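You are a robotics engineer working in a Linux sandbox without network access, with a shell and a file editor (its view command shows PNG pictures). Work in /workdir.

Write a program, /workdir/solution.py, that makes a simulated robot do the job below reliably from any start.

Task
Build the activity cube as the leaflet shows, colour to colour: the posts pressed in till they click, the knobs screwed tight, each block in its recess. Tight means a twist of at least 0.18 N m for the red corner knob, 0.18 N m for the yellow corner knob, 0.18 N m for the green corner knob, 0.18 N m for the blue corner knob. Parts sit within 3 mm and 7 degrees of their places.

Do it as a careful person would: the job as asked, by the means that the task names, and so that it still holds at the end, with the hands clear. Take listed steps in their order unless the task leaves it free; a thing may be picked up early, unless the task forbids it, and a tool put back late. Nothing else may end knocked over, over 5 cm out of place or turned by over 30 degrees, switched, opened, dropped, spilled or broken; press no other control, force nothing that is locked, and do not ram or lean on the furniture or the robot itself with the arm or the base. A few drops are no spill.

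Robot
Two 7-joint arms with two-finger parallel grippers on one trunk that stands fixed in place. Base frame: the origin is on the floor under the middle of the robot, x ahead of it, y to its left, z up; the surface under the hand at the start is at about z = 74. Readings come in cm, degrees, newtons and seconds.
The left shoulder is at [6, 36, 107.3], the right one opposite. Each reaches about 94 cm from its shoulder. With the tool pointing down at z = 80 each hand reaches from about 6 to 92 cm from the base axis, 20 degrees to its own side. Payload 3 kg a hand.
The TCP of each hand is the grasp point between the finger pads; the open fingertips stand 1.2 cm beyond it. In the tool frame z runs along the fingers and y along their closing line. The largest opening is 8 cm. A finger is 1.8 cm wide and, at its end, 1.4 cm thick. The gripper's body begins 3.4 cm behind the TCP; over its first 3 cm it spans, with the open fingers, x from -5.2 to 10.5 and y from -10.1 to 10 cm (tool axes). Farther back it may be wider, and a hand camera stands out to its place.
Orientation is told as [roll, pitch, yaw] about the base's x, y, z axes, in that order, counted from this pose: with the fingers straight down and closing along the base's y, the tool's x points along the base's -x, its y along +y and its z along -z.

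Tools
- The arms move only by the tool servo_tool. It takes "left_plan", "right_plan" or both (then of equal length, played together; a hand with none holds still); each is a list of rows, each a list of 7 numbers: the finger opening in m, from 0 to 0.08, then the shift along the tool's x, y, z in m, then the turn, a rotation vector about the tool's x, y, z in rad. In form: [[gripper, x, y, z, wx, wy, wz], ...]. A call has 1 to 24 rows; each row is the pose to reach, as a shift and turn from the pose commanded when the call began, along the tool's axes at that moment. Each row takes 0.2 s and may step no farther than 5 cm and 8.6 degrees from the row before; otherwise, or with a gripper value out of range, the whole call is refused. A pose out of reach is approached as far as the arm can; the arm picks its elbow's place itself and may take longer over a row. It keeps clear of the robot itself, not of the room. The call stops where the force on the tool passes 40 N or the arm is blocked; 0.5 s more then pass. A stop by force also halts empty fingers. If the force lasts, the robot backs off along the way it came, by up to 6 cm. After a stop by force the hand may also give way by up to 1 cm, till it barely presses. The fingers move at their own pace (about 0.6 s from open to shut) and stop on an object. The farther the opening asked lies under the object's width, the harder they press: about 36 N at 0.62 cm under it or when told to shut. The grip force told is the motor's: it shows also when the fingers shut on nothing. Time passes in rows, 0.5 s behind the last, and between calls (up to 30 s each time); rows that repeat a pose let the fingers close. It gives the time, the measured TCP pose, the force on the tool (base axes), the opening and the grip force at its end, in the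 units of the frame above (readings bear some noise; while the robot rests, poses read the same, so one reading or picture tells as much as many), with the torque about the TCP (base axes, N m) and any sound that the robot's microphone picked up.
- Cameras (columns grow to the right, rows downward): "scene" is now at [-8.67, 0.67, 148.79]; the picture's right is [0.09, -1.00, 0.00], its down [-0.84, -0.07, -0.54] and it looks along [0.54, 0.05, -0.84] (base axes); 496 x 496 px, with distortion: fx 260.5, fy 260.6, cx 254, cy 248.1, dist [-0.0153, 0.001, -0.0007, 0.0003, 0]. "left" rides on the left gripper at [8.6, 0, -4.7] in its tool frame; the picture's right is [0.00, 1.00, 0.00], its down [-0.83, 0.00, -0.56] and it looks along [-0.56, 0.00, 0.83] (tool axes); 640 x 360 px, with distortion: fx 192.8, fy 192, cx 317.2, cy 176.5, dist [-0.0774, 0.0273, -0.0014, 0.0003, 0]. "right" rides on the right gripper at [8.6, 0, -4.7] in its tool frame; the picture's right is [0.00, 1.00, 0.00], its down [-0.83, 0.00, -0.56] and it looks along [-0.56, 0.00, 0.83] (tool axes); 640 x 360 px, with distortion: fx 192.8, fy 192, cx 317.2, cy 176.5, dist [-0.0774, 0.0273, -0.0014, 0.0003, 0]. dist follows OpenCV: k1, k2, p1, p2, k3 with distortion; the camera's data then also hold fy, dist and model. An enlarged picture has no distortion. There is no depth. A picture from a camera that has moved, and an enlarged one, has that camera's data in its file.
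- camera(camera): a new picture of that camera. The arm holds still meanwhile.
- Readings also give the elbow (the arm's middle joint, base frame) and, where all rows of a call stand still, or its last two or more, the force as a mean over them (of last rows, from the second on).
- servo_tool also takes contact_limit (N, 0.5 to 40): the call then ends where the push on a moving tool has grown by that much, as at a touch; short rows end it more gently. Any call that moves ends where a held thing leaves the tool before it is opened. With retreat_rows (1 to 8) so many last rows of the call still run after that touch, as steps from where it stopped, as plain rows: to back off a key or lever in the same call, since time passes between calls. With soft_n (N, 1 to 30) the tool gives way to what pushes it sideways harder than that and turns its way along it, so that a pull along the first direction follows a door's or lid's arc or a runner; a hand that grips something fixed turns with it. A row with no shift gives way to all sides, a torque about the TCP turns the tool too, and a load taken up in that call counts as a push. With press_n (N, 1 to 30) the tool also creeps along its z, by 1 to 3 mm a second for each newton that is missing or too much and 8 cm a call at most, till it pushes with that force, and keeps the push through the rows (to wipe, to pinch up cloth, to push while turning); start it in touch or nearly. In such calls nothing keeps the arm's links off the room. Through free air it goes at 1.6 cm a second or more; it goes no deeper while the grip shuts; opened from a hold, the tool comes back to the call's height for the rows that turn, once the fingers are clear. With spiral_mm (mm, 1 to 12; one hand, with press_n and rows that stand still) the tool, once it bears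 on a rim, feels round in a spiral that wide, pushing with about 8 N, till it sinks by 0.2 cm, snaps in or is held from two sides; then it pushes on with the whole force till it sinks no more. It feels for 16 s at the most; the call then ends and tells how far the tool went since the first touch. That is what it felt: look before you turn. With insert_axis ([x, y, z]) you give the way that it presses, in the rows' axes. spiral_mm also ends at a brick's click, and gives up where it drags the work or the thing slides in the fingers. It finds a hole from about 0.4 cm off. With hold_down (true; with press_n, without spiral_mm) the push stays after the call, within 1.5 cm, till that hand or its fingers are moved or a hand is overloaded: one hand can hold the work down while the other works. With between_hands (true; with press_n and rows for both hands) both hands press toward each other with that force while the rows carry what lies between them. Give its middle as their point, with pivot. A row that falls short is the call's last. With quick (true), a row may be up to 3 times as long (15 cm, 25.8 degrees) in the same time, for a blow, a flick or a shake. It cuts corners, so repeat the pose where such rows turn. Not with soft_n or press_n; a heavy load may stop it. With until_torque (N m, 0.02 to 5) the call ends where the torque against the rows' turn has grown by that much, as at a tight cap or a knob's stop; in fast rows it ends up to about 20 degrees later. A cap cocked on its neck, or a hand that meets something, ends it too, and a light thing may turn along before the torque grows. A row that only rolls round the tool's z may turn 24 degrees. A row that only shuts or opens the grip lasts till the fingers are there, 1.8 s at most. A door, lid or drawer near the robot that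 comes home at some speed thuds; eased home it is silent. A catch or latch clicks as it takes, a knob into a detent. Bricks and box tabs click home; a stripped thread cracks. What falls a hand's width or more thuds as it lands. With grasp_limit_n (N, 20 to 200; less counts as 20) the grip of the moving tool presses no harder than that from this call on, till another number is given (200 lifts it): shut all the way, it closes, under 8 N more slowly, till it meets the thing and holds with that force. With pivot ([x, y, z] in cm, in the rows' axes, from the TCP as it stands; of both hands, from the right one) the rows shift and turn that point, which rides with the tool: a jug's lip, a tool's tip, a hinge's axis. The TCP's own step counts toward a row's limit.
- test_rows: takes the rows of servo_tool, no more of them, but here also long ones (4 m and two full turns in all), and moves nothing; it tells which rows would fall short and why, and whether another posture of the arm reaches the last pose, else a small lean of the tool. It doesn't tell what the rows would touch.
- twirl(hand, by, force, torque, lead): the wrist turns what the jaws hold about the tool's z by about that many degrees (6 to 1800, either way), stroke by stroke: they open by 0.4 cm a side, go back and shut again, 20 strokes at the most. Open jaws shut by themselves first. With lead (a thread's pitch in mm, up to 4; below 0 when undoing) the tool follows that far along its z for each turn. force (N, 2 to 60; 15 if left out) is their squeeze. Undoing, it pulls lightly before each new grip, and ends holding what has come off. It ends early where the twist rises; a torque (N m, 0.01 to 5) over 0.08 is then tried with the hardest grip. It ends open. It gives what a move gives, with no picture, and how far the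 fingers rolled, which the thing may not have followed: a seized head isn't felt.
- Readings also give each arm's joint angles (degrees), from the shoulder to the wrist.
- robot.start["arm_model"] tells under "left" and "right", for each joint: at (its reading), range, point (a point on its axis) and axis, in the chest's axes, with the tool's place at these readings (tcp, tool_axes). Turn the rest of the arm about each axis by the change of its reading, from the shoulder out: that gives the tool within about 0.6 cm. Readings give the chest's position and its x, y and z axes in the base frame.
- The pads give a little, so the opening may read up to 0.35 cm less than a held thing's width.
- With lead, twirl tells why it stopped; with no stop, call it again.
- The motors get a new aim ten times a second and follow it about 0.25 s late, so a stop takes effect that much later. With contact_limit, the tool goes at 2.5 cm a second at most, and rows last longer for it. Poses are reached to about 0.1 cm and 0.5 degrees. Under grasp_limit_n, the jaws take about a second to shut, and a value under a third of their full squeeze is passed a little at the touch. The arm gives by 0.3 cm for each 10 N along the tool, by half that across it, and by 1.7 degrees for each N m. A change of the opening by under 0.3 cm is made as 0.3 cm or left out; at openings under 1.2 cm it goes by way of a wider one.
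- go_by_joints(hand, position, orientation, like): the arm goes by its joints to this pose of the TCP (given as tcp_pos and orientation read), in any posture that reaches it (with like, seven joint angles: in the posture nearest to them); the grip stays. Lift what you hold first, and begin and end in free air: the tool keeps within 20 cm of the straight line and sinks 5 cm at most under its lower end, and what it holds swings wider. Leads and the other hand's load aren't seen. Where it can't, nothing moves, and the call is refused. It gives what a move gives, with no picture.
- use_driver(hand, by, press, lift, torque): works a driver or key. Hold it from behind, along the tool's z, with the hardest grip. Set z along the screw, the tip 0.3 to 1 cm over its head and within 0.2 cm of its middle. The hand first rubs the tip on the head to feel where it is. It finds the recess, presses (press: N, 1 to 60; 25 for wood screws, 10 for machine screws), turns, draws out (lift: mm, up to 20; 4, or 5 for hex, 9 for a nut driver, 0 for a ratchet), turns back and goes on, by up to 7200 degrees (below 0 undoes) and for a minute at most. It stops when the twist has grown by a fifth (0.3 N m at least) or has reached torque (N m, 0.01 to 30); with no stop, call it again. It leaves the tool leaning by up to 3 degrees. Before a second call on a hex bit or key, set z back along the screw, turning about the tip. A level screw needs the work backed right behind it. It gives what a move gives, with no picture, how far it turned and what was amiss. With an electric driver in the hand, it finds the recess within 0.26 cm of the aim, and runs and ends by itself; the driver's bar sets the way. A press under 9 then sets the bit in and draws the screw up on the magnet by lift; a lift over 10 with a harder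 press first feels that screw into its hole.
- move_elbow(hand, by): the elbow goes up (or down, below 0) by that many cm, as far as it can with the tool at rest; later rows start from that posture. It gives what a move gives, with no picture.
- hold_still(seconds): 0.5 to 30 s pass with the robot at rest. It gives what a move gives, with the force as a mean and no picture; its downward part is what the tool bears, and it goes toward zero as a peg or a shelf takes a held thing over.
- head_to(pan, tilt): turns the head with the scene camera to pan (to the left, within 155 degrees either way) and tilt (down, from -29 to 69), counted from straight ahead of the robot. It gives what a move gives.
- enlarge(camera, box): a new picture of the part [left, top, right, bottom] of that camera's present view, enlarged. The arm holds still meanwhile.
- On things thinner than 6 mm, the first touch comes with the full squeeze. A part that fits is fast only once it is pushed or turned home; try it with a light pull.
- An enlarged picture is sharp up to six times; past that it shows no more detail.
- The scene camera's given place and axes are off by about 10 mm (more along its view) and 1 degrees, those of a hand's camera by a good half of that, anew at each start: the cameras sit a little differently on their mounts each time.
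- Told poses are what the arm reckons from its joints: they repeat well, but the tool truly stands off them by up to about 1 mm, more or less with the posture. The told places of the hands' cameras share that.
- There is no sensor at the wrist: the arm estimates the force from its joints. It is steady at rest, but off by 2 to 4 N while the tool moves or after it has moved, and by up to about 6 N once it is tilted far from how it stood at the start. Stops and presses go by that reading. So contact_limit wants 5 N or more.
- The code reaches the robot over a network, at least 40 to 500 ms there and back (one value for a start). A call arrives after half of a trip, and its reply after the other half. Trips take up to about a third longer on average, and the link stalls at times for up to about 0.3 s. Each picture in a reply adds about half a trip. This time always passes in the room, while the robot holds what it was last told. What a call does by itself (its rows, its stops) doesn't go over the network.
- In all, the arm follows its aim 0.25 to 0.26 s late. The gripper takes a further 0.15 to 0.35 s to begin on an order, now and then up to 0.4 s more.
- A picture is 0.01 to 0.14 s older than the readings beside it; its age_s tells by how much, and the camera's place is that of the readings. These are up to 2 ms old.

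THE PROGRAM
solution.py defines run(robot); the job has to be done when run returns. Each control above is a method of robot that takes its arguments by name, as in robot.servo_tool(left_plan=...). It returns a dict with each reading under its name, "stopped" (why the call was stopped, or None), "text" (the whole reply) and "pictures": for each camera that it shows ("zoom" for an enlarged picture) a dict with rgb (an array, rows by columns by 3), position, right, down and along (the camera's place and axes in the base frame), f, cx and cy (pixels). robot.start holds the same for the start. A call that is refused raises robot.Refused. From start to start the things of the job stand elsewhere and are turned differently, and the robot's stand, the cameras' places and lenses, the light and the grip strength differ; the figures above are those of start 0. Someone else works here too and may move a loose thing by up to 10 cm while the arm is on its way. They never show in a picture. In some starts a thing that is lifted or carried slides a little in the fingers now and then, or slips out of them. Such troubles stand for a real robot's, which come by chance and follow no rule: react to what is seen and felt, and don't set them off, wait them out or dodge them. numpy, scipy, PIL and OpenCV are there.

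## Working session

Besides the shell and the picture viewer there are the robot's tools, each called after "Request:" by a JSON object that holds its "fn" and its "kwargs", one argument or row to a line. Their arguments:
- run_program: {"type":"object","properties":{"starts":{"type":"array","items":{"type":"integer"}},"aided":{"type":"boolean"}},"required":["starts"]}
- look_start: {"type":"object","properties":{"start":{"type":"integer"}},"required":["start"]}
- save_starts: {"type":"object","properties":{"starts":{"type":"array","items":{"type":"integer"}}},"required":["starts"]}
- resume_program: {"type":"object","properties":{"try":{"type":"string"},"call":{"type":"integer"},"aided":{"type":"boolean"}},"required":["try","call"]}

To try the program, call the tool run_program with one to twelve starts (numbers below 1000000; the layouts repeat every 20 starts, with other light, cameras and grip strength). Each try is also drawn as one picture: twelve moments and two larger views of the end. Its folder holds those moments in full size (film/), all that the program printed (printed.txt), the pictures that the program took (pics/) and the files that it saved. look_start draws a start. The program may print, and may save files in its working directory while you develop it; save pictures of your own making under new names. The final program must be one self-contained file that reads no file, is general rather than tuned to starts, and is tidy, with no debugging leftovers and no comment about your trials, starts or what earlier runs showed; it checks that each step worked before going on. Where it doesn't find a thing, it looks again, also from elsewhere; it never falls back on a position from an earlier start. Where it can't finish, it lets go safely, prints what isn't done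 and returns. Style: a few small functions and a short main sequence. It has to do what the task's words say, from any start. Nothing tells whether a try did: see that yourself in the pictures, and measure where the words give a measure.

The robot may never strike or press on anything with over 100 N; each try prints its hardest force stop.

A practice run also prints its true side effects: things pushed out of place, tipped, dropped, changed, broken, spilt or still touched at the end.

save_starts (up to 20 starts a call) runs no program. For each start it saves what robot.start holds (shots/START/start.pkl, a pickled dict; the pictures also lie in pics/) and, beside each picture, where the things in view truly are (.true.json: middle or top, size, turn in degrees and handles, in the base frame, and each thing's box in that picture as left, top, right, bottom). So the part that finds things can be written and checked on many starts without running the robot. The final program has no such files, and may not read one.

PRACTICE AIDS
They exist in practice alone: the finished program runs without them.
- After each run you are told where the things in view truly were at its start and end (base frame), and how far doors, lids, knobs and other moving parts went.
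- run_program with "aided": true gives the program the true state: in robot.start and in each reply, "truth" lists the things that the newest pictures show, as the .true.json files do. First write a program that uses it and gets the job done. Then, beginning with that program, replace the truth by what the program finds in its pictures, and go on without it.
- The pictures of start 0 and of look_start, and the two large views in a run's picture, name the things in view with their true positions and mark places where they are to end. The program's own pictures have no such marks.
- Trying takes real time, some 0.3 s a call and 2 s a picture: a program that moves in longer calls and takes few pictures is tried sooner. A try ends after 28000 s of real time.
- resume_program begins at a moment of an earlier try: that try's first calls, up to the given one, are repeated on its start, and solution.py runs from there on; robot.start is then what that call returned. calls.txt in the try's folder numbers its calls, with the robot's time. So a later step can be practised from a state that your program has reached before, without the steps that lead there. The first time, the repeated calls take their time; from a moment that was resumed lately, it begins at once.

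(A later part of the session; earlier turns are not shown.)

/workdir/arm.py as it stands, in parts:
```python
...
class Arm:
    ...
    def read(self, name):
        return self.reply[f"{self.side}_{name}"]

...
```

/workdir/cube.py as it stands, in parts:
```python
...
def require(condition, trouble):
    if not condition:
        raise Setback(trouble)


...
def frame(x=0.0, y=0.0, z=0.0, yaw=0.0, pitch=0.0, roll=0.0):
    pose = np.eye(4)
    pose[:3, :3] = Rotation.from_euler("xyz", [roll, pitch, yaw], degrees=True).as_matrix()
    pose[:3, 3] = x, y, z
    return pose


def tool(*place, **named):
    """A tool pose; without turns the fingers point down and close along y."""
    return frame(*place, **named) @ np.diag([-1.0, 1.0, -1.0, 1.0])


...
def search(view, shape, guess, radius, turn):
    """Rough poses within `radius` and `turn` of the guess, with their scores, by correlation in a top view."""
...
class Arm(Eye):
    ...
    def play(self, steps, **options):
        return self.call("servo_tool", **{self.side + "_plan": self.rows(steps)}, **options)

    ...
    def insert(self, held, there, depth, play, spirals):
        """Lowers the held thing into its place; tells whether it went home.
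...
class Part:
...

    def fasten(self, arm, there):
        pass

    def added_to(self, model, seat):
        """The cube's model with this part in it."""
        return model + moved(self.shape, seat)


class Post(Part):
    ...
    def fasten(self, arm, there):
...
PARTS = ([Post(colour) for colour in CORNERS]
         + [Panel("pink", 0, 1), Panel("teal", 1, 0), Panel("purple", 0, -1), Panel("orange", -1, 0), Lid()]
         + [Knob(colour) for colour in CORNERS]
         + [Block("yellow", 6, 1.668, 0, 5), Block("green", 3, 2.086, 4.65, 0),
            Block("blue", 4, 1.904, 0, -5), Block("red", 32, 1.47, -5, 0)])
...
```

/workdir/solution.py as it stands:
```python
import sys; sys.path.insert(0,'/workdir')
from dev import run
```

```bash
cd /workdir && sed -n 920,1361p cube.py
```

```text
        return [yaw_of(hand) for hand in hands if free(hand)]


def sight(arm, part, pose, enough=(0.65, 0.5)):
    """The hand camera's view of the part from above and its pose in that view, if it stands near this pose."""
    arm.opening = part.width + 1.6
    for needed in enough:
        pose = part.turned(pose, -arm.sign * part.pick_yaw)[0]
        arm.travel(pose @ part.grasp @ frame(*np.multiply(part.stand_off, (1, -1, -1))), CLEAR + 2)
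        view = arm.look(part.waiting, pose, 4)
        pose, share = seek(view, part.waiting, pose, 4, min(part.period / 2, 60), hidden=arm.fingers())
        if share > needed:
            return view, pose
        if share < 0.25:
            break
    return None


def locate(bench, part):
    """The arm that is to take the part, and its sighting of it."""
    empty = []

    def possible(view, pose):
        return bench.in_the_open(view, pose) and all(norm(pose[:2, 3] - place) > 1.5 for place in empty)

    for guess in bench.surveys(part.waiting, part.period, bench.levels[part], possible):
        arm = bench.left if guess[1, 3] > bench.cube[1, 3] else bench.right
        sighting = sight(arm, part, guess)
        if sighting:
            return arm, sighting
        empty.append(guess[:2, 3])
    raise Setback("it is not to be seen")


def sight_again(arm, part, pose):
    sighting = sight(arm, part, pose)
    require(sighting, "it is no longer where it was")
    return sighting


def reach_for(arm, part, sighting, yaw):
    """Takes a last look from close by and lowers the open fingers round the part, unless they bump; gives its pose."""
    pose = part.turned(sighting[1], yaw)[0]
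    hand = pose @ part.grasp
    arm.travel(frame(z=part.last_look) @ hand, arm.pose[2, 3])
    view = arm.look(part.waiting, pose)
    pose, share = fit(view, part.waiting, pose, hidden=arm.fingers())
    if share < 0.55:
        sought = seek(view, part.waiting, pose, 2, 15, hidden=arm.fingers())
        pose, share = max((pose, share), sought, key=lambda f: f[1])
    require(share > 0.33 and norm(pose[:2, 3] - sighting[1][:2, 3]) < 1.6, "it is no longer where it was")
    lift = lift_between([sighting, (view, pose)])
    if part.loose and 0.25 < abs(lift) < 2.5:
        ray = pose[:3, 3] + (0, 0, 1.2) - view.pose[:3, 3]
        pose, _ = fit(view, part.waiting, frame(*ray * lift / ray[2]) @ pose, hidden=arm.fingers())
    pose = part.turned(pose, yaw_of(hand))[0]
    arm.settle(frame(z=2.5) @ pose @ part.grasp, (0, 0, 0))
    arm.go(pose @ part.grasp, 0.4, rest=1, contact_limit=10)
    return pose


def make_room(arm, part, pose, yaw):
    """Slides the part along the fingers' closing line, away from another that is in a finger's way; gives its pose."""
    hand = part.turned(pose, yaw)[0] @ part.grasp
    others = neighbours(part, [arm.look(part.shape, pose, 6)], pose[:3, 3])
    across, along, _ = np.vstack([np.zeros((0, 3)), *bodies(others, inv(hand))]).T
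    in_the_way = along[(np.abs(across) < 1.5) & (np.abs(along) < part.width / 2 + 2.4)]
    if not len(in_the_way):
        return pose
    shift, top = np.array([0, -2.5 * np.sign(in_the_way.mean()), 0]), np.vstack(bodies(part.shape, pose))[:, 2].max()
    arm.drag(frame(z=top - hand[2, 3]) @ hand, shift)
    return frame(*hand[:3, :3] @ shift) @ pose


def pick(bench, arm, part, sighting):
    """Takes the part that was sighted, from a side that has room; returns its pose as it stood and in the hand."""
    arm.opening = part.width + 1.6
    for shortfall in part.shortfalls:
        yaws = bench.ways_to(arm, part, sighting[1])
        for yaw in yaws[:5]:
            pose = reach_for(arm, part, sighting, yaw)
            off = step_of(inv(arm.pose) @ pose @ part.grasp)
            if off[2] < shortfall:
                with suppress(Setback):
                    arm.take(part.width)
                    return pose, nudge(off * (1, 0, 1, 0, 1, 0)) @ inv(part.grasp)
                arm.grip(part.width + 1.6)
            sighting = sight_again(arm, part, pose)
        if part.loose and yaws:
            sighting = sight_again(arm, part, make_room(arm, part, sighting[1], yaws[0]))
    raise Setback("the fingers find no room beside it")


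def in_hand(arm, part, held, doubt):
    """The part's pose in the hand as the hand's camera shows it now; it may have slid down between the fingers."""
    view = arm.look(part.shape, arm.pose @ held, 1.5)
    hand = view.told @ inv(arm.mount)
    pose, share = hand, 0.0
    tight = np.array([part.drift, .1, .4, .3, part.pivot, part.swivel])
    for slack in [tight, np.maximum(tight, (.2, 0, 0, 0, 2, 0))][doubt:]:
        for slide in (0, 0.5, 1, 1.5) if share < 0.55 else ():
            found = fit(view, moved(part.shape, held), hand @ frame(z=slide), slack, arm.fingers(), 0.5)
            if found[1] > share + 0.04:
                pose, share = found
    require(share > 0.3, "it cannot be made out in the hand")
    return inv(hand) @ pose @ held


def hover(bench, arm, part, held, seat):
    """Brings the held part over its seat, a panel beside it, and measures the cube from there."""
    aside = frame(*seat[:2, 3] * 0.6 * isinstance(part, Panel), part.entry + 2.5)
    for _ in range(3):
        arm.travel(bench.cube @ aside @ seat @ inv(held), CLEAR + part.grasp[2, 3])
        if isinstance(part, Lid) or bench.track(arm, bodies(part.shape, arm.pose @ held)):
            return
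        bench.find_cube()
    raise Setback("the cube cannot be made out")


def place(bench, arm, part, held):
    """Sets the held part into its seat; returns the seat in the cube's frame."""
    seat = inv(bench.cube) @ part.turned(bench.cube @ part.seat, -arm.sign * part.place_yaw)[0]
    trim = np.eye(4)
    for attempt in range(part.tries):
        hover(bench, arm, part, held, seat)
        before, held = held, in_hand(arm, part, held, attempt == 1)
        trim[0, 3] += part.trim(step_of(held @ inv(before)), attempt > 0)
        if isinstance(part, Panel):
            arm.go(bench.cube @ seat @ frame(z=part.entry + 2.5) @ inv(trim @ held), rest=0)
        if arm.insert(trim @ held, bench.cube @ seat, part.entry, part.play, part.spirals):
            return seat
    raise Setback("it does not go into its place")


def put_back(arm, part, held, source):
    """Returns the held part to where it was taken, or else sets it down where the hand is."""
    try:
        arm.travel(source @ frame(z=4) @ inv(held), CLEAR + part.grasp[2, 3])
        with suppress(Setback):
            held = in_hand(arm, part, held, False)
        arm.insert(held, source, 2.7, 0.5, (0,) if part.loose else part.spirals)
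    except Setback:
        if arm.holding:
            arm.lower(arm.pose[2, 3] - TABLE, 0.3, 8)
    arm.grip(part.width + 1.4)


def astray(bench, arm, part, seat):
    """Looks at the part that was let go. Gives nothing if it sits in its seat, and else the view and its pose."""
    before, bench.model = bench.model, part.added_to(bench.model, seat)
    for height in (6, 10):
        spot = (bench.cube if isinstance(part, Panel) else bench.cube @ seat)[:2, 3]
        level = (bench.cube @ seat @ part.grasp)[2, 3] + height + 2 * isinstance(part, Panel)
        arm.travel(tool(*spot, level, yaw_of(arm.pose)), level)
        bench.track(arm)
        there = bench.cube @ seat
        view = arm.look(part.shape, there, 1.5)
        hidden = arm.fingers() + ([] if isinstance(part, Lid) else bodies(before, bench.cube))
        pose, share = max((fit(view, part.shape, there @ frame(z=z), (.2, .2, .5, 2, 2, 10), hidden)
                           for z in (0, 0.8)), key=lambda found: found[1])
        off = step_of(inv(there) @ pose)
        if share > 0.45 and np.all(np.abs([*off[:5], wrap(off[5], part.period)]) < (.4, .4, .3, 4, 4, 7)):
            return None
    bench.model = before
    require(share > 0.4, "it is not in its place")
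    return view, frame(*pose[:3, 3], yaw_of(pose))


# ---------------------------------------------------------------- a part that has toppled

APPROACH = [frame(z=-back) for back in (5, 2.5, 0)]
ASKEW = [frame(z=0.6) @ nudge([0, 0, 0, tilt, 0, twist]) @ frame(z=-0.6)
         for tilt, twist in product(range(-70, 71, 10), range(-60, 61, 15))]


def look_round(bench, arm, spot):
    """Wide views of the spot from five sides."""
    views, arm.opening = [], 8.0
    for turn in (144, 72, 0, -72, -144):
        hand = tool(*spot[:2], CLEAR + 3, arm.easy_yaw + turn) @ frame(3)
        with suppress(Setback):
            arm.travel(frame(min(0, bench.home[0] + 9 - hand[0, 3])) @ hand, CLEAR + 3)
            views.append(arm.look([(None, box(*[(-4, 4)] * 3))], frame(*spot), 9))
    return views


def neighbours(part, views, spot):
    """The shape of the later parts that the views show waiting near the spot."""
    shape = []
    for other in PARTS[PARTS.index(part) + 1:]:
        turn = min(other.period / 2, 60) if other.loose and other.period < 360 else 15
        roughs = [(*next(search(view, other.waiting, frame(*spot[:2], TRAY), 22, turn)), view) for view in views]
        found = [seek(view, other.waiting, rough, 2, 5, LEANING) for rough, score, view in roughs if score > 0.04]
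        pose, share = max(found, key=lambda f: f[1], default=(None, 0))
        if share > (0.75 if other.colour == part.colour else 0.4):
            shape += moved(other.shape, pose)
    return shape


def pose_among(part, views, known, landing):
    """The pose of a part that lies any way round near where it landed, and the share of its outline that agrees."""
    found = [(view, patch, view.ground(patch, TRAY + 3))
             for view in views for patch in patches(view, part.colour, known)]
    found = [(view, patch, at.mean(0), cv2.contourArea(np.float32(at[:, :2]))) for view, patch, at in found
             if norm(at.mean(0) - landing) < 25]
    require(found, "it is not to be seen")
    spot = max(found, key=lambda f: f[3])[2]
    points = np.vstack([body for colour, body in part.shape if colour == part.colour])
    near = {view: [patch for seen, patch, at, _ in found if seen is view and norm(at - spot) < 3 + np.ptp(points) / 2]
            for view in views}
    roughs = tumbled([(view, np.vstack(near[view])) for view in views if near[view]], points, spot)[:8]
    hidden = bodies(known, frame())
    pose, share = max((fit(views, part.shape, rough, TOPPLED, hidden) for rough in roughs), key=lambda f: f[1])
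    over = pose @ frame(z=points[:, 2].max(), roll=180)
    return max(pose, over, key=lambda end: part.footing(views, end, landing)), share


def examine(bench, arm, part, landing):
    """The pose of a part that has fallen, and the shape of what stands round it."""
    built = moved(sum((moved(done.shape, done.seat) for done in PARTS[:PARTS.index(part)]), BASE), bench.cube)
    spot = landing + (0, 0, 3)
    for _ in range(2):
        views = look_round(bench, arm, spot)
        known = built + neighbours(part, views, spot)
        pose, share = pose_among(part, views, known, landing)
        aimed, spot = spot, np.vstack(bodies(part.shape, pose)).mean(0)
        if share > 0.5 and norm(spot[:2] - aimed[:2]) < 6:
            break
    require(share > 0.33, "it cannot be made out where it fell")
    return pose, known


class Clutter:
    """The heights of what stands on the table: these bodies, and the leaflet behind the cube's first place."""

    def __init__(self, known, home):
        leaflet = [box((14.5 + k, 35 - k), (-25, 21), (0, 3 * k + 3)) + (*home, TABLE) for k in range(10)]
        heights = np.full((800, 800), TABLE, np.float32)
        for body in sorted(leaflet + known, key=lambda body: body[:, 2].max()):
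            cv2.fillConvexPoly(heights, cv2.convexHull(self.cells(body)), float(body[:, 2].max()))
        self.near, self.wide = cv2.dilate(heights, np.ones((3, 3))), cv2.dilate(heights, np.ones((7, 7))).clip(RIM)

    @staticmethod
    def cells(points):
        return np.int32(4 * (points[:, :2] + (50, 100))).clip(0, 799)

    def room(self, hand, opening):
        """How high the gripper's body stands over all that, up to 2 cm; below 0 if something is in its way."""
        def over(heights, points):
            points = carry(hand, points)
            return (points[:, 2] - heights[tuple(self.cells(points).T[::-1])]).min()

        return min(2, over(self.wide, WRIST)) if over(self.near, JAWS * (1, opening / 2 + 1.4, 1)) > 0.2 else -1


def holds(part):
    """Cost and pose of the tool on the part, swung about the closing line, for all holds that keep it off the palm."""
    corners = np.vstack(bodies(part.shape, frame()))
    for turn, spot, flip, swing, back in product(np.arange(0, 180, max(part.period, 45)), part.spots, (0, 180),
                                                 range(-180, 180, 10), (0, 0.6)):
        hold = frame(yaw=turn) @ part.grasp @ frame(*spot, flip, swing) @ frame(z=-back)
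        if carry(inv(hold), corners)[:, 2].min() > -3.1:
            yield back + (1 + hold[2, 2]) / 2, hold


def pickups(part, pose, hold, clutter):
    """Cost, pose and opening of a hand that comes square on, or so little askew that the jaws right the part."""
    corners = np.vstack([body for colour, body in part.shape if colour])
    bulk = box(*[np.linspace(a, b, int((b - a) / 0.3) + 2) for a, b in zip(corners.min(0), corners.max(0))])
    bulk = bulk[norm(bulk - hold[:3, 3], axis=1) < 5]
    for turn in ASKEW:
        hand, askew = pose @ hold @ turn, np.degrees(np.arccos(min(1, turn[1, 1])))
        if askew < part.askew and hand[2, 2] < 0.1 and abs(hand[2, 1]) < 0.7:
            x, y, z = carry(inv(hold @ turn), bulk).T
            between = (np.abs(x) < 1.1) & (z < 1.35)
            hand, opening = hand @ frame(y=(y[between].min() + y[between].max()) / 2), np.ptp(y[between]) + 1.2
            if opening < 8 and clutter.room(hand, opening) > 0:
                room = min(clutter.room(hand @ step, opening) for step in APPROACH)
                spin = abs(np.cross(carry(inv(hold), corners.mean(0)), turn[:3, 1])[1]) * askew / 80
                if room > 0:
                    yield askew / 10 + spin + 2 * max(0, z[between].min() + 0.8) - 0.7 * room, hand, opening


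def setdowns(part, hold, clearing, clutter):
    """Cost and pose of the part in the clearing: upright, on an edge from where it falls upright, or on its side."""
    corners = np.vstack(bodies(part.shape, frame()))
    for yaw, tip in product(range(0, 360, 45), part.tips):
        pose = frame(*clearing, yaw) @ hold @ frame(pitch=tip) @ inv(hold)
        pose[:3, 3] += clearing - np.r_[carry(pose, corners).mean(0)[:2], carry(pose, corners)[:, 2].min()]
        room = clutter.room(pose @ hold, part.width + 1.6)
        if room > 0:
            yield abs(tip) / 20 - room / 2, pose


def pinch(arm, part, hand):
    """Comes in along the fingers, shuts them, and lifts, so that the part turns square between them."""
    arm.travel(frame(z=6) @ hand @ APPROACH[0], HIGH)
    for target, stride in ((hand @ APPROACH[0], 0.5), (hand, 0.3)):
        if arm.go(target, stride, rest=1, contact_limit=10) and norm(arm.pose[:3, 3] - target[:3, 3]) > 0.6:
            arm.go(arm.pose @ APPROACH[1])
            raise Setback("the fingers bumped into something")
    arm.grip(0)
    arm.go(frame(z=10) @ hand, 1.0)
    arm.take(part.width)


class Rescue:
    """Gets a part back on its foot that was taken from `source` and left the fingers over `landing`."""

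    def __init__(self, bench, arm, part, source, landing):
        self.bench, self.arm, self.part, self.source, self.landing = bench, arm, part, source, landing
        self.station = tool(48, 28 * arm.sign, HIGH, arm.easy_yaw)
        self.clearing = np.r_[bench.home + (-4, 52 * arm.sign), TABLE]
        self.tried = []

    def plan(self, pose, known):
        """The hand's pose and opening to take the fallen part, and the part's poses in the hand and set down."""
        arm, part, home, options, verdicts = self.arm, self.part, self.bench.home, [], {}
        clutter = Clutter(bodies(known, frame()) + [carry(self.source, body) for body in part.berth], home)
        trays = Clutter([box((-14, 20), (-40, 40), (0, 13)) + (*home, TABLE)], home)
        for awkward, hold in holds(part):
            rests = list(setdowns(part, hold, self.clearing, trays))
            for cost, hand, opening in pickups(part, pose, hold, clutter) if rests else ():
                cost += awkward + 3 * sum(norm(hand[:3] - old[:3]) < 1.5 for old in self.tried)
                options += [(cost + more, hand, opening, inv(hold), rest) for more, rest in rests]

        def within_reach(*way):
            key = tuple((way[-1][:3, :3] * 4).round().ravel()), len(way)
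            if key not in verdicts and len(verdicts) < 80:
                verdicts[key] = arm.reaches([frame(z=HIGH - way[0][2, 3]) @ way[0], *way])
            return verdicts.get(key)

        arm.travel(self.station, HIGH)
        for _, hand, opening, held, rest in sorted(options, key=lambda option: option[0]):
            if within_reach(hand @ APPROACH[0], hand) and within_reach(rest @ inv(held)):
                self.tried.append(hand)
                return hand, opening, held, rest
        raise Setback("the hand finds no way to it")

    def set_down(self, held, pose):
        """Puts the held part on bare table in or near this pose and lets it settle; returns where it stands."""
        arm = self.arm
        try:
            arm.travel(self.station, HIGH)
            arm.travel(tool(*self.clearing[:2] - (5, 17 * arm.sign), HIGH), HIGH)
            view = arm.look([(None, box((-14, 14), (-14, 14), (0,)))], frame(*self.clearing))
            pose = frame(*bare_spot(view, self.clearing) - self.clearing) @ pose
            arm.travel(self.station, HIGH)
            arm.travel(frame(z=4) @ pose @ inv(held), HIGH)
            arm.lower(7, 0.25, 7)
        finally:
            self.landing = np.r_[(arm.pose @ held)[:2, 3], TRAY]
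        for gap in (0.7, 1.6):
            arm.grip(self.part.width + gap)
        arm.rise(HIGH)
        arm.go(self.station)
        return frame(z=TABLE - pose[2, 3]) @ pose

    def sighting(self):
        """A new sighting of the part, which is first set down elsewhere if it has toppled or stands by the cube."""
        bench, arm, part = self.bench, self.arm, self.part
        sighting = not part.loose and sight(arm, part, self.source, (0.72,))
        for _ in range(5):
            if sighting:
                break
            pose, known = examine(bench, arm, part, self.landing)
            if pose[2, 2] < 0.998 or not bench.ways_to(arm, part, pose):
                hand, arm.opening, held, rest = self.plan(pose, known)
                try:
                    pinch(arm, part, hand)
                    pose = self.set_down(held, rest)
                except Setback as trouble:
                    print("Setback:", trouble)
                    arm.grip(min(8.0, arm.width + 1.4))
                    continue
            sighting = pose[2, 2] > 0.8 and sight(arm, part, frame(*pose[:3, 3], yaw_of(pose)))
        require(sighting, "it cannot be stood up")
        bench.levels[part] = sighting[1][2, 3]
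        return sighting


# ---------------------------------------------------------------- the sequence

def install(bench, part):
    """Finds the part, takes it to its seat and makes sure that it is in."""
    if isinstance(part, Lid):
        bench.sight_cube(bench.left)
    arm, sighting = locate(bench, part)
    for _ in range(4):
        source, held = pick(bench, arm, part, sighting)
        try:
            seat = place(bench, arm, part, held)
            part.fasten(arm, bench.cube @ seat)
        except Setback as trouble:
            require(arm.holding or isinstance(trouble, Slip), trouble)
            if arm.holding:
                put_back(arm, part, held, source)
            require(not isinstance(part, Lid), trouble)
            print("Setback:", trouble)
            sighting = Rescue(bench, arm, part, source, np.r_[(arm.pose @ held)[:2, 3], TRAY]).sighting()
            continue
        arm.grip(part.width + 1.4)
        if isinstance(part, (Post, Knob)):
            bench.model = part.added_to(bench.model, seat)
            return
        sighting = astray(bench, arm, part, seat)
        if not sighting:
            return
    raise Setback("it does not stay in its place")


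def persist(bench, step, subject):
    """Does the step, and does it anew after a setback."""
    for attempts_left in (4, 3, 2, 1, 0):
        try:
            return step(subject)
        except Setback as trouble:
            print("Setback:", trouble)
            for arm in bench.arms:
                if not arm.parked:
                    arm.grip(min(8.0, arm.width + 1.4))
            if not attempts_left:
                raise


def build(bench, todo):
    try:
        persist(bench, bench.calibrate, bench.right)
        persist(bench, bench.calibrate, bench.left)
        persist(bench, bench.draw_near, bench.left)
        while todo:
            persist(bench, lambda part: install(bench, part), todo[0])
            todo.pop(0)
    except Setback as trouble:
        print(f"Stopped, as {trouble}. Not done:", ", ".join(part.name for part in todo))
    for arm in bench.arms:
        with suppress(Setback):
            arm.park()


def run(robot):
    build(Bench(robot), list(PARTS))
```

```bash
cd /workdir && cat dev.py && ls runs/049_start112 && grep -n "snap" runs/049_start110/log.txt | cut -c1-220 | head
```

```text
"""logging wrapper"""
import sys,pickle,time,os,cv2,numpy as np
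sys.path.insert(0,'/workdir')
import cube as C
np.set_printoptions(suppress=True,precision=2,linewidth=200)
LOG=[];SEEN=[];T=[0]
def log(*a): LOG.append('%4d '%T[0]+' '.join(str(x) for x in a))
def wrap(owner,name,after):
    f=getattr(owner,name)
    def g(*a,**k):
        r=f(*a,**k); after(r,sys._getframe(1),*a,**k); return r
    setattr(owner,name,g)
_call=C.Arm.call
def call(self,name,**k):
    try: return _call(self,name,**k)
    finally:
        r=self.reply; T[0]=r['time_s']
        extra=[l for l in r['text'].split('\n') if not l.startswith(('time_s','left','right','chest','head','stop'))]
        opt={a:b for a,b in k.items() if 'plan' not in a and a!='hand'}
        st=(r['stopped'] or '').replace('the force on the tool changed by as much as was asked','TOUCH').replace('; the commanded pose is now the measured one','')
        if 'TOUCH' in st: st=st[:st.index('TOUCH')+5]
        line=(self.side[0],name[:5],opt or '',r[self.side+'_tcp_pos'],r[self.side+'_orientation'],'F',r[self.side+'_contact_force'],'w',self.width,st[:200],extra or '')
        log('!' if (st and 'TOUCH' not in st) or extra else ('.' if opt else ' '),*line)
C.Arm.call=call
def after_fit(r,fr,view,shape,guess,slack=None,hidden=(),reach=None):
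    who=fr.f_code.co_name
    while who in('seek','<genexpr>'): fr=fr.f_back; who=fr.f_code.co_name
    if who in('calibrate',) or isinstance(view,list): return
    log('  fit',who,len(SEEN),C.step_of(r[0])[[0,1,2,5]] if who!='in_hand' else '','d',C.step_of(C.inv(guess)@r[0]),round(r[1],2))
    SEEN.append(dict(who=who,view=pack(view),shape=shape,guess=guess,pose=r[0],hidden=list(hidden),slack=slack,share=r[1],part=PART[0]))
_vinit=C.View.__init__
def vinit(s,p,fix,gain=1): _vinit(s,p,fix,gain); s.raw,s.gain=np.uint8(p['rgb']),gain
C.View.__init__=vinit
def pack(v):
    if not hasattr(v,'packed'): v.packed=dict(png=cv2.imencode('.jpg',v.raw,[cv2.IMWRITE_JPEG_QUALITY,97,cv2.IMWRITE_JPEG_SAMPLING_FACTOR,cv2.IMWRITE_JPEG_SAMPLING_FACTOR_444])[1],told=v.told,pose=v.pose,f=v.f,centre=v.centre,gain=v.gain)
    return v.packed
def unpack(d,M=C):
    p=d['told']; return M.View(dict(rgb=cv2.imdecode(d['png'],1),position=p[:3,3],right=p[:3,0],down=p[:3,1],along=p[:3,2],f=d['f'],cx=d['centre'][0]+.5,cy=d['centre'][1]+.5),C.inv(p)@d['pose'],d.get('gain',1))
PART=['']
N=[0];STATES=[];MARK=False
def freeze(b):
    r=b.left.robot
    for o in (b.left,b.right,b.head): o.robot=None
    keep=[a.reply for a in b.arms]
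    for a in b.arms: a.reply={k:v for k,v in a.reply.items() if k!='pictures'}
    try: return pickle.dumps(b)
    finally:
        for o in (b.left,b.right,b.head): o.robot=r
        for a,k in zip(b.arms,keep): a.reply=k
class Counter:
    def __init__(s,r): s._r=r
    def __getattr__(s,n):
        v=getattr(s._r,n)
        if n in('start','Refused') or not callable(v): return v
        def g(*a,**k): N[0]+=1; return v(*a,**k)
        return g
def resumed(folder,index,count=99):
    """main that goes on from a saved state"""
    st=pickle.load(open(folder+'/states.pkl','rb'))[index]
    def main(robot):
        b=pickle.loads(st['bench'])
        for o in (b.left,b.right,b.head): o.robot=robot
        N[0]=st['call']
        names=[p.name for p in C.PARTS]
        C.Bench.calibrate=C.Bench.draw_near=lambda s,a: None
        b.levels=dict.fromkeys(C.PARTS,C.TRAY); C.build(b,C.PARTS[names.index(st['part']):][:count])
    return main
def hook():
    wrap(C,'fit',after_fit)
    wrap(C,'astray',lambda r,fr,b,a,p,s: log('=  astray' if r else '   sits',p.name,C.step_of(C.inv(b.cube@s)@max(SEEN[-2:],key=lambda e:e['share'])['pose']),round(max(e['share'] for e in SEEN[-2:]),2)))
    wrap(C,'in_hand',lambda r,fr,a,p,h,d: log('=  held',p.name,C.step_of(r@C.inv(h)),d))
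    wrap(C,'lift_between',lambda r,fr,s: log('   lift',round(r,2)))
    wrap(C,'likeliest',lambda r,fr,c,*a: log('   likeliest',type(c[0]).__name__,None if r is None else C.step_of(r)[[0,1,5]]))
    wrap(C.Arm,'calibrate',lambda r,fr,s,*a: log('=  calib',s.side,C.step_of(s.fix),C.step_of(r),s.gain))
    wrap(C.Arm,'insert',lambda r,fr,a,h,t,*_: log('=  insert',PART[0],r,C.step_of(C.inv(t)@a.pose@h)))
    f=C.install
    def install(b,p):
        PART[0]=p.name; b.right.play([np.zeros(6)]) if MARK else None; log('= ',p.name,'call',N[0])
        STATES.append(dict(call=N[0],part=p.name,bench=freeze(b))); return f(b,p)
    C.install=install
    C.print=lambda *a: (log('!!',*a),print('%d'%T[0],PART[0],*a))
def run(robot,main=None):
    hook(); t=time.process_time()
    try: (main or C.run)(Counter(robot))
    finally:
        print('cpu',round(time.process_time()-t))
        open('log.txt','w').write('\n'.join(LOG)+'\n'); pickle.dump(SEEN,open('seen.pkl','wb')); pickle.dump(STATES,open('states.pkl','wb'))
calls.txt
film
film.png
log.txt
pics
printed.txt
seen.pkl
solution.py
states.pkl
64: 134 ! r servo {'press_n': 22} [69.54, 7.59, 83.96] [0.6, -0.6, 0.2] F [-4.5, -3.0, 22.8] w 2.16  ['heard: snap']
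96: 181 ! r servo {'press_n': 12} [69.62, -6.01, 83.85] [-0.2, -0.2, -0.2] F [-0.2, 0.0, 9.9] w 2.21  ['heard: snap']
132: 233 ! r servo {'press_n': 17} [55.88, -6.02, 83.88] [-0.1, -0.2, -0.1] F [-1.7, -1.0, 16.7] w 2.21  ['heard: snap']
164: 280 ! r servo {'press_n': 22} [56.03, 7.61, 83.91] [0.0, -0.3, 0.0] F [-1.9, -0.7, 18.0] w 2.21  ['heard: snap']
```

```bash
cd /workdir && cat > my/postz.py <<'E'
import re,glob,numpy as np
rows=[]
for f in sorted(glob.glob('runs/04[79]_start*/log.txt')+glob.glob('runs/03[89]_start*/log.txt')):
    L=open(f).read().split('\n')
    for i,l in enumerate(L):
        m=re.match(r'\s*\d+ =  insert (\w+ post) (\w+) \[(.*)\]',l)
        if m:
            gap=[float(x) for x in m.group(3).split()]
            # z at insertion
            z0=None
            for k in range(i-1,0,-1):
                mm=re.search(r'servo .*?\[([-\d., ]+)\] \[',L[k])
                if mm: z0=float(mm.group(1).split(',')[2]);break
            zs=[];snap=False
            for k in range(i+1,min(i+25,len(L))):
                if 'press_n' in L[k] or 'contact_limit\': 40' in L[k]:
                    mm=re.search(r'\} \[([-\d., ]+)\] \[',L[k]); zs.append(float(mm.group(1).split(',')[2]))
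                    if 'snap' in L[k]: snap=True;break
                if ' = ' in L[k]: break
            rows.append((f[5:18],m.group(1),m.group(2),gap[2],z0,min(zs+[z0])-z0,len(zs),snap))
a=np.array([(r[3],r[5]) for r in rows if r[2]=='True'])
print(len(rows),np.percentile(a,[0,1,5,50,95,99,100],axis=0))
for r in rows:
    if r[2]!='True' or r[3]<-0.35 or r[5]<-0.5: print(r)
E
python my/postz.py
```

```text
193 [[-0.58   -5.47  ]
 [-0.11   -0.2672]
 [ 0.006  -0.17  ]
 [ 0.14   -0.13  ]
 [ 0.204  -0.1   ]
 [ 0.2624  0.    ]
 [ 0.31    0.    ]]
('049_start112/', 'green post', 'True', -0.58, 83.58, -5.469999999999999, 14, False)
```

```bash
cd /workdir && python - <<'E'
s=open('cube.py').read()
old='''    def fasten(self, arm, there):
        for _ in range(2):
            for push in (12, 17, 22, 26, 30, 30):
                if not arm.clicked:
                    arm.play([np.zeros(6)] * 5, press_n=push)
'''
new='''    def fasten(self, arm, there):
        for _ in range(2):
            for push in (12, 17, 22, 26, 30, 30):
                if not arm.clicked:
                    require((inv(there @ self.grasp) @ arm.pose)[2, 3] < 1.2, "it gives way under the push")
                    arm.play([np.zeros(6)] * 5, press_n=push)
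'''
assert old in s
open('cube.py','w').write(s.replace(old,new))
E
python - <<'E'
import sys; sys.path.insert(0,'/workdir')
import cube as C, numpy as np
p=C.PARTS[0]; there=C.frame(60,0,74,13)@p.seat
for z in (84.0,83.58,82.6,80): print(z,(C.inv(there@p.grasp)@C.tool(*there[:2,3],z,13))[2,3])
E
grep -n "green post" -A40 runs/049_start112/log.txt | grep -E "insert|press_n|held" | cut -c1-200 | head -30
```

```text
84.0 -0.10000000000000853
83.58 0.3199999999999932
82.6 1.2999999999999972
80 3.8999999999999915
113: 172 =  held green post [-0.07  0.14  0.23  0.24  1.    0.07] False
119- 183 . r servo {'press_n': 8} [58.82, -9.63, 84.57] [0.3, -0.9, 0.4] F [0.8, -0.7, 6.9] w 2.14  
120- 193 ! r servo {'press_n': 8, 'spiral_mm': 3} [58.61, -9.78, 83.58] [0.8, -0.9, 0.5] F [0.0, 2.9, -0.1] w 2.14 stopped in row 5 (right hand): it sank and bears again, or is held from two sides ['t
121: 193 =  insert green post True [-0.11 -0.01 -0.58  0.56 -0.    0.35]
122- 195 . r servo {'press_n': 12} [58.91, -9.77, 83.38] [0.9, -0.9, 0.5] F [3.5, -0.6, 9.1] w 2.14  
123- 197 . r servo {'press_n': 17} [58.8, -9.7, 82.28] [0.9, -0.8, 0.5] F [2.3, 2.0, 5.9] w 2.11  
124- 198 . r servo {'press_n': 22} [58.76, -9.69, 80.27] [0.8, -0.7, 0.6] F [1.4, 0.5, 4.0] w 2.11  
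125- 200 . r servo {'press_n': 26} [58.95, -9.61, 79.08] [-1.5, -1.4, 0.5] F [0.0, 0.5, 20.1] w 2.11  
126- 201 . r servo {'press_n': 30} [59.09, -9.56, 78.88] [-2.7, -1.8, 0.6] F [-1.2, -0.1, 28.1] w 2.11  
127- 203 . r servo {'press_n': 30} [59.1, -9.58, 78.85] [-2.8, -1.9, 0.5] F [-0.9, 0.9, 29.4] w 2.11  
131- 212 . r servo {'press_n': 12} [59.44, -9.47, 78.47] [-4.9, -2.8, 0.4] F [0.9, 0.2, 9.2] w 2.11  
132- 214 . r servo {'press_n': 17} [59.45, -9.48, 78.44] [-4.2, -2.9, 0.4] F [-5.2, -4.5, 18.5] w 2.11  
133- 215 . r servo {'press_n': 22} [59.45, -9.48, 78.44] [-4.1, -2.9, 0.5] F [-4.1, -2.4, 20.2] w 2.11  
134- 217 . r servo {'press_n': 26} [59.46, -9.48, 78.43] [-4.0, -2.9, 0.5] F [-7.2, -4.2, 25.5] w 2.11  
135- 218 . r servo {'press_n': 30} [59.46, -9.48, 78.38] [-4.0, -3.0, 0.5] F [-8.7, -5.9, 30.6] w 2.11  
136- 220 . r servo {'press_n': 30} [59.48, -9.48, 78.35] [-4.0, -3.0, 0.5] F [-8.1, -5.4, 29.2] w 2.11  
151: 238 =  held green post [-0.    0.13  0.42 -0.49  0.   -0.01] False
2096: 546 =  held green post [-0.    0.08 -0.04  0.06  0.    0.01] False
2100: 553 =  insert green post True [ 0.02  0.03  0.16 -0.06 -0.3   0.11]
2101- 555 . r servo {'press_n': 12} [58.74, -9.52, 84.0] [0.0, -0.4, 0.3] F [-1.4, -1.3, 11.6] w 2.21  
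2102- 556 ! r servo {'press_n': 17} [58.76, -9.56, 83.89] [0.1, -0.4, 0.3] F [-5.6, -1.9, 17.9] w 2.21  ['heard: snap']
2127- 591 =  held yellow post [-0.    0.07 -0.05  0.06  0.    0.03] False
2133- 600 =  insert yellow post True [ 0.07  0.06  0.17 -0.17  0.3   0.46]
2134- 602 . r servo {'press_n': 12} [45.27, -9.5, 83.98] [-0.3, 0.5, 0.4] F [-0.3, -0.9, 11.1] w 2.21  
2135- 603 ! r servo {'press_n': 17} [45.18, -9.57, 83.88] [-0.1, 0.2, 0.3] F [-5.4, -3.0, 16.8] w 2.21  ['heard: snap']
```

```bash
cd /workdir && cp cube.py my/cube_v8c.py && cp cube.py solution.py && python my/unused.py cube.py; awk 'length>120' cube.py; python -c "import solution"
```

```text
unused def run
unused arg trim change
unused arg trim bumped
unused arg footing views
unused arg footing landing
unused arg fasten arm
unused arg fasten there
unused arg footing landing
unused arg footing views
unused arg added_to model
unused arg footing landing
unused attr stand 707
unused attr stand 708
```

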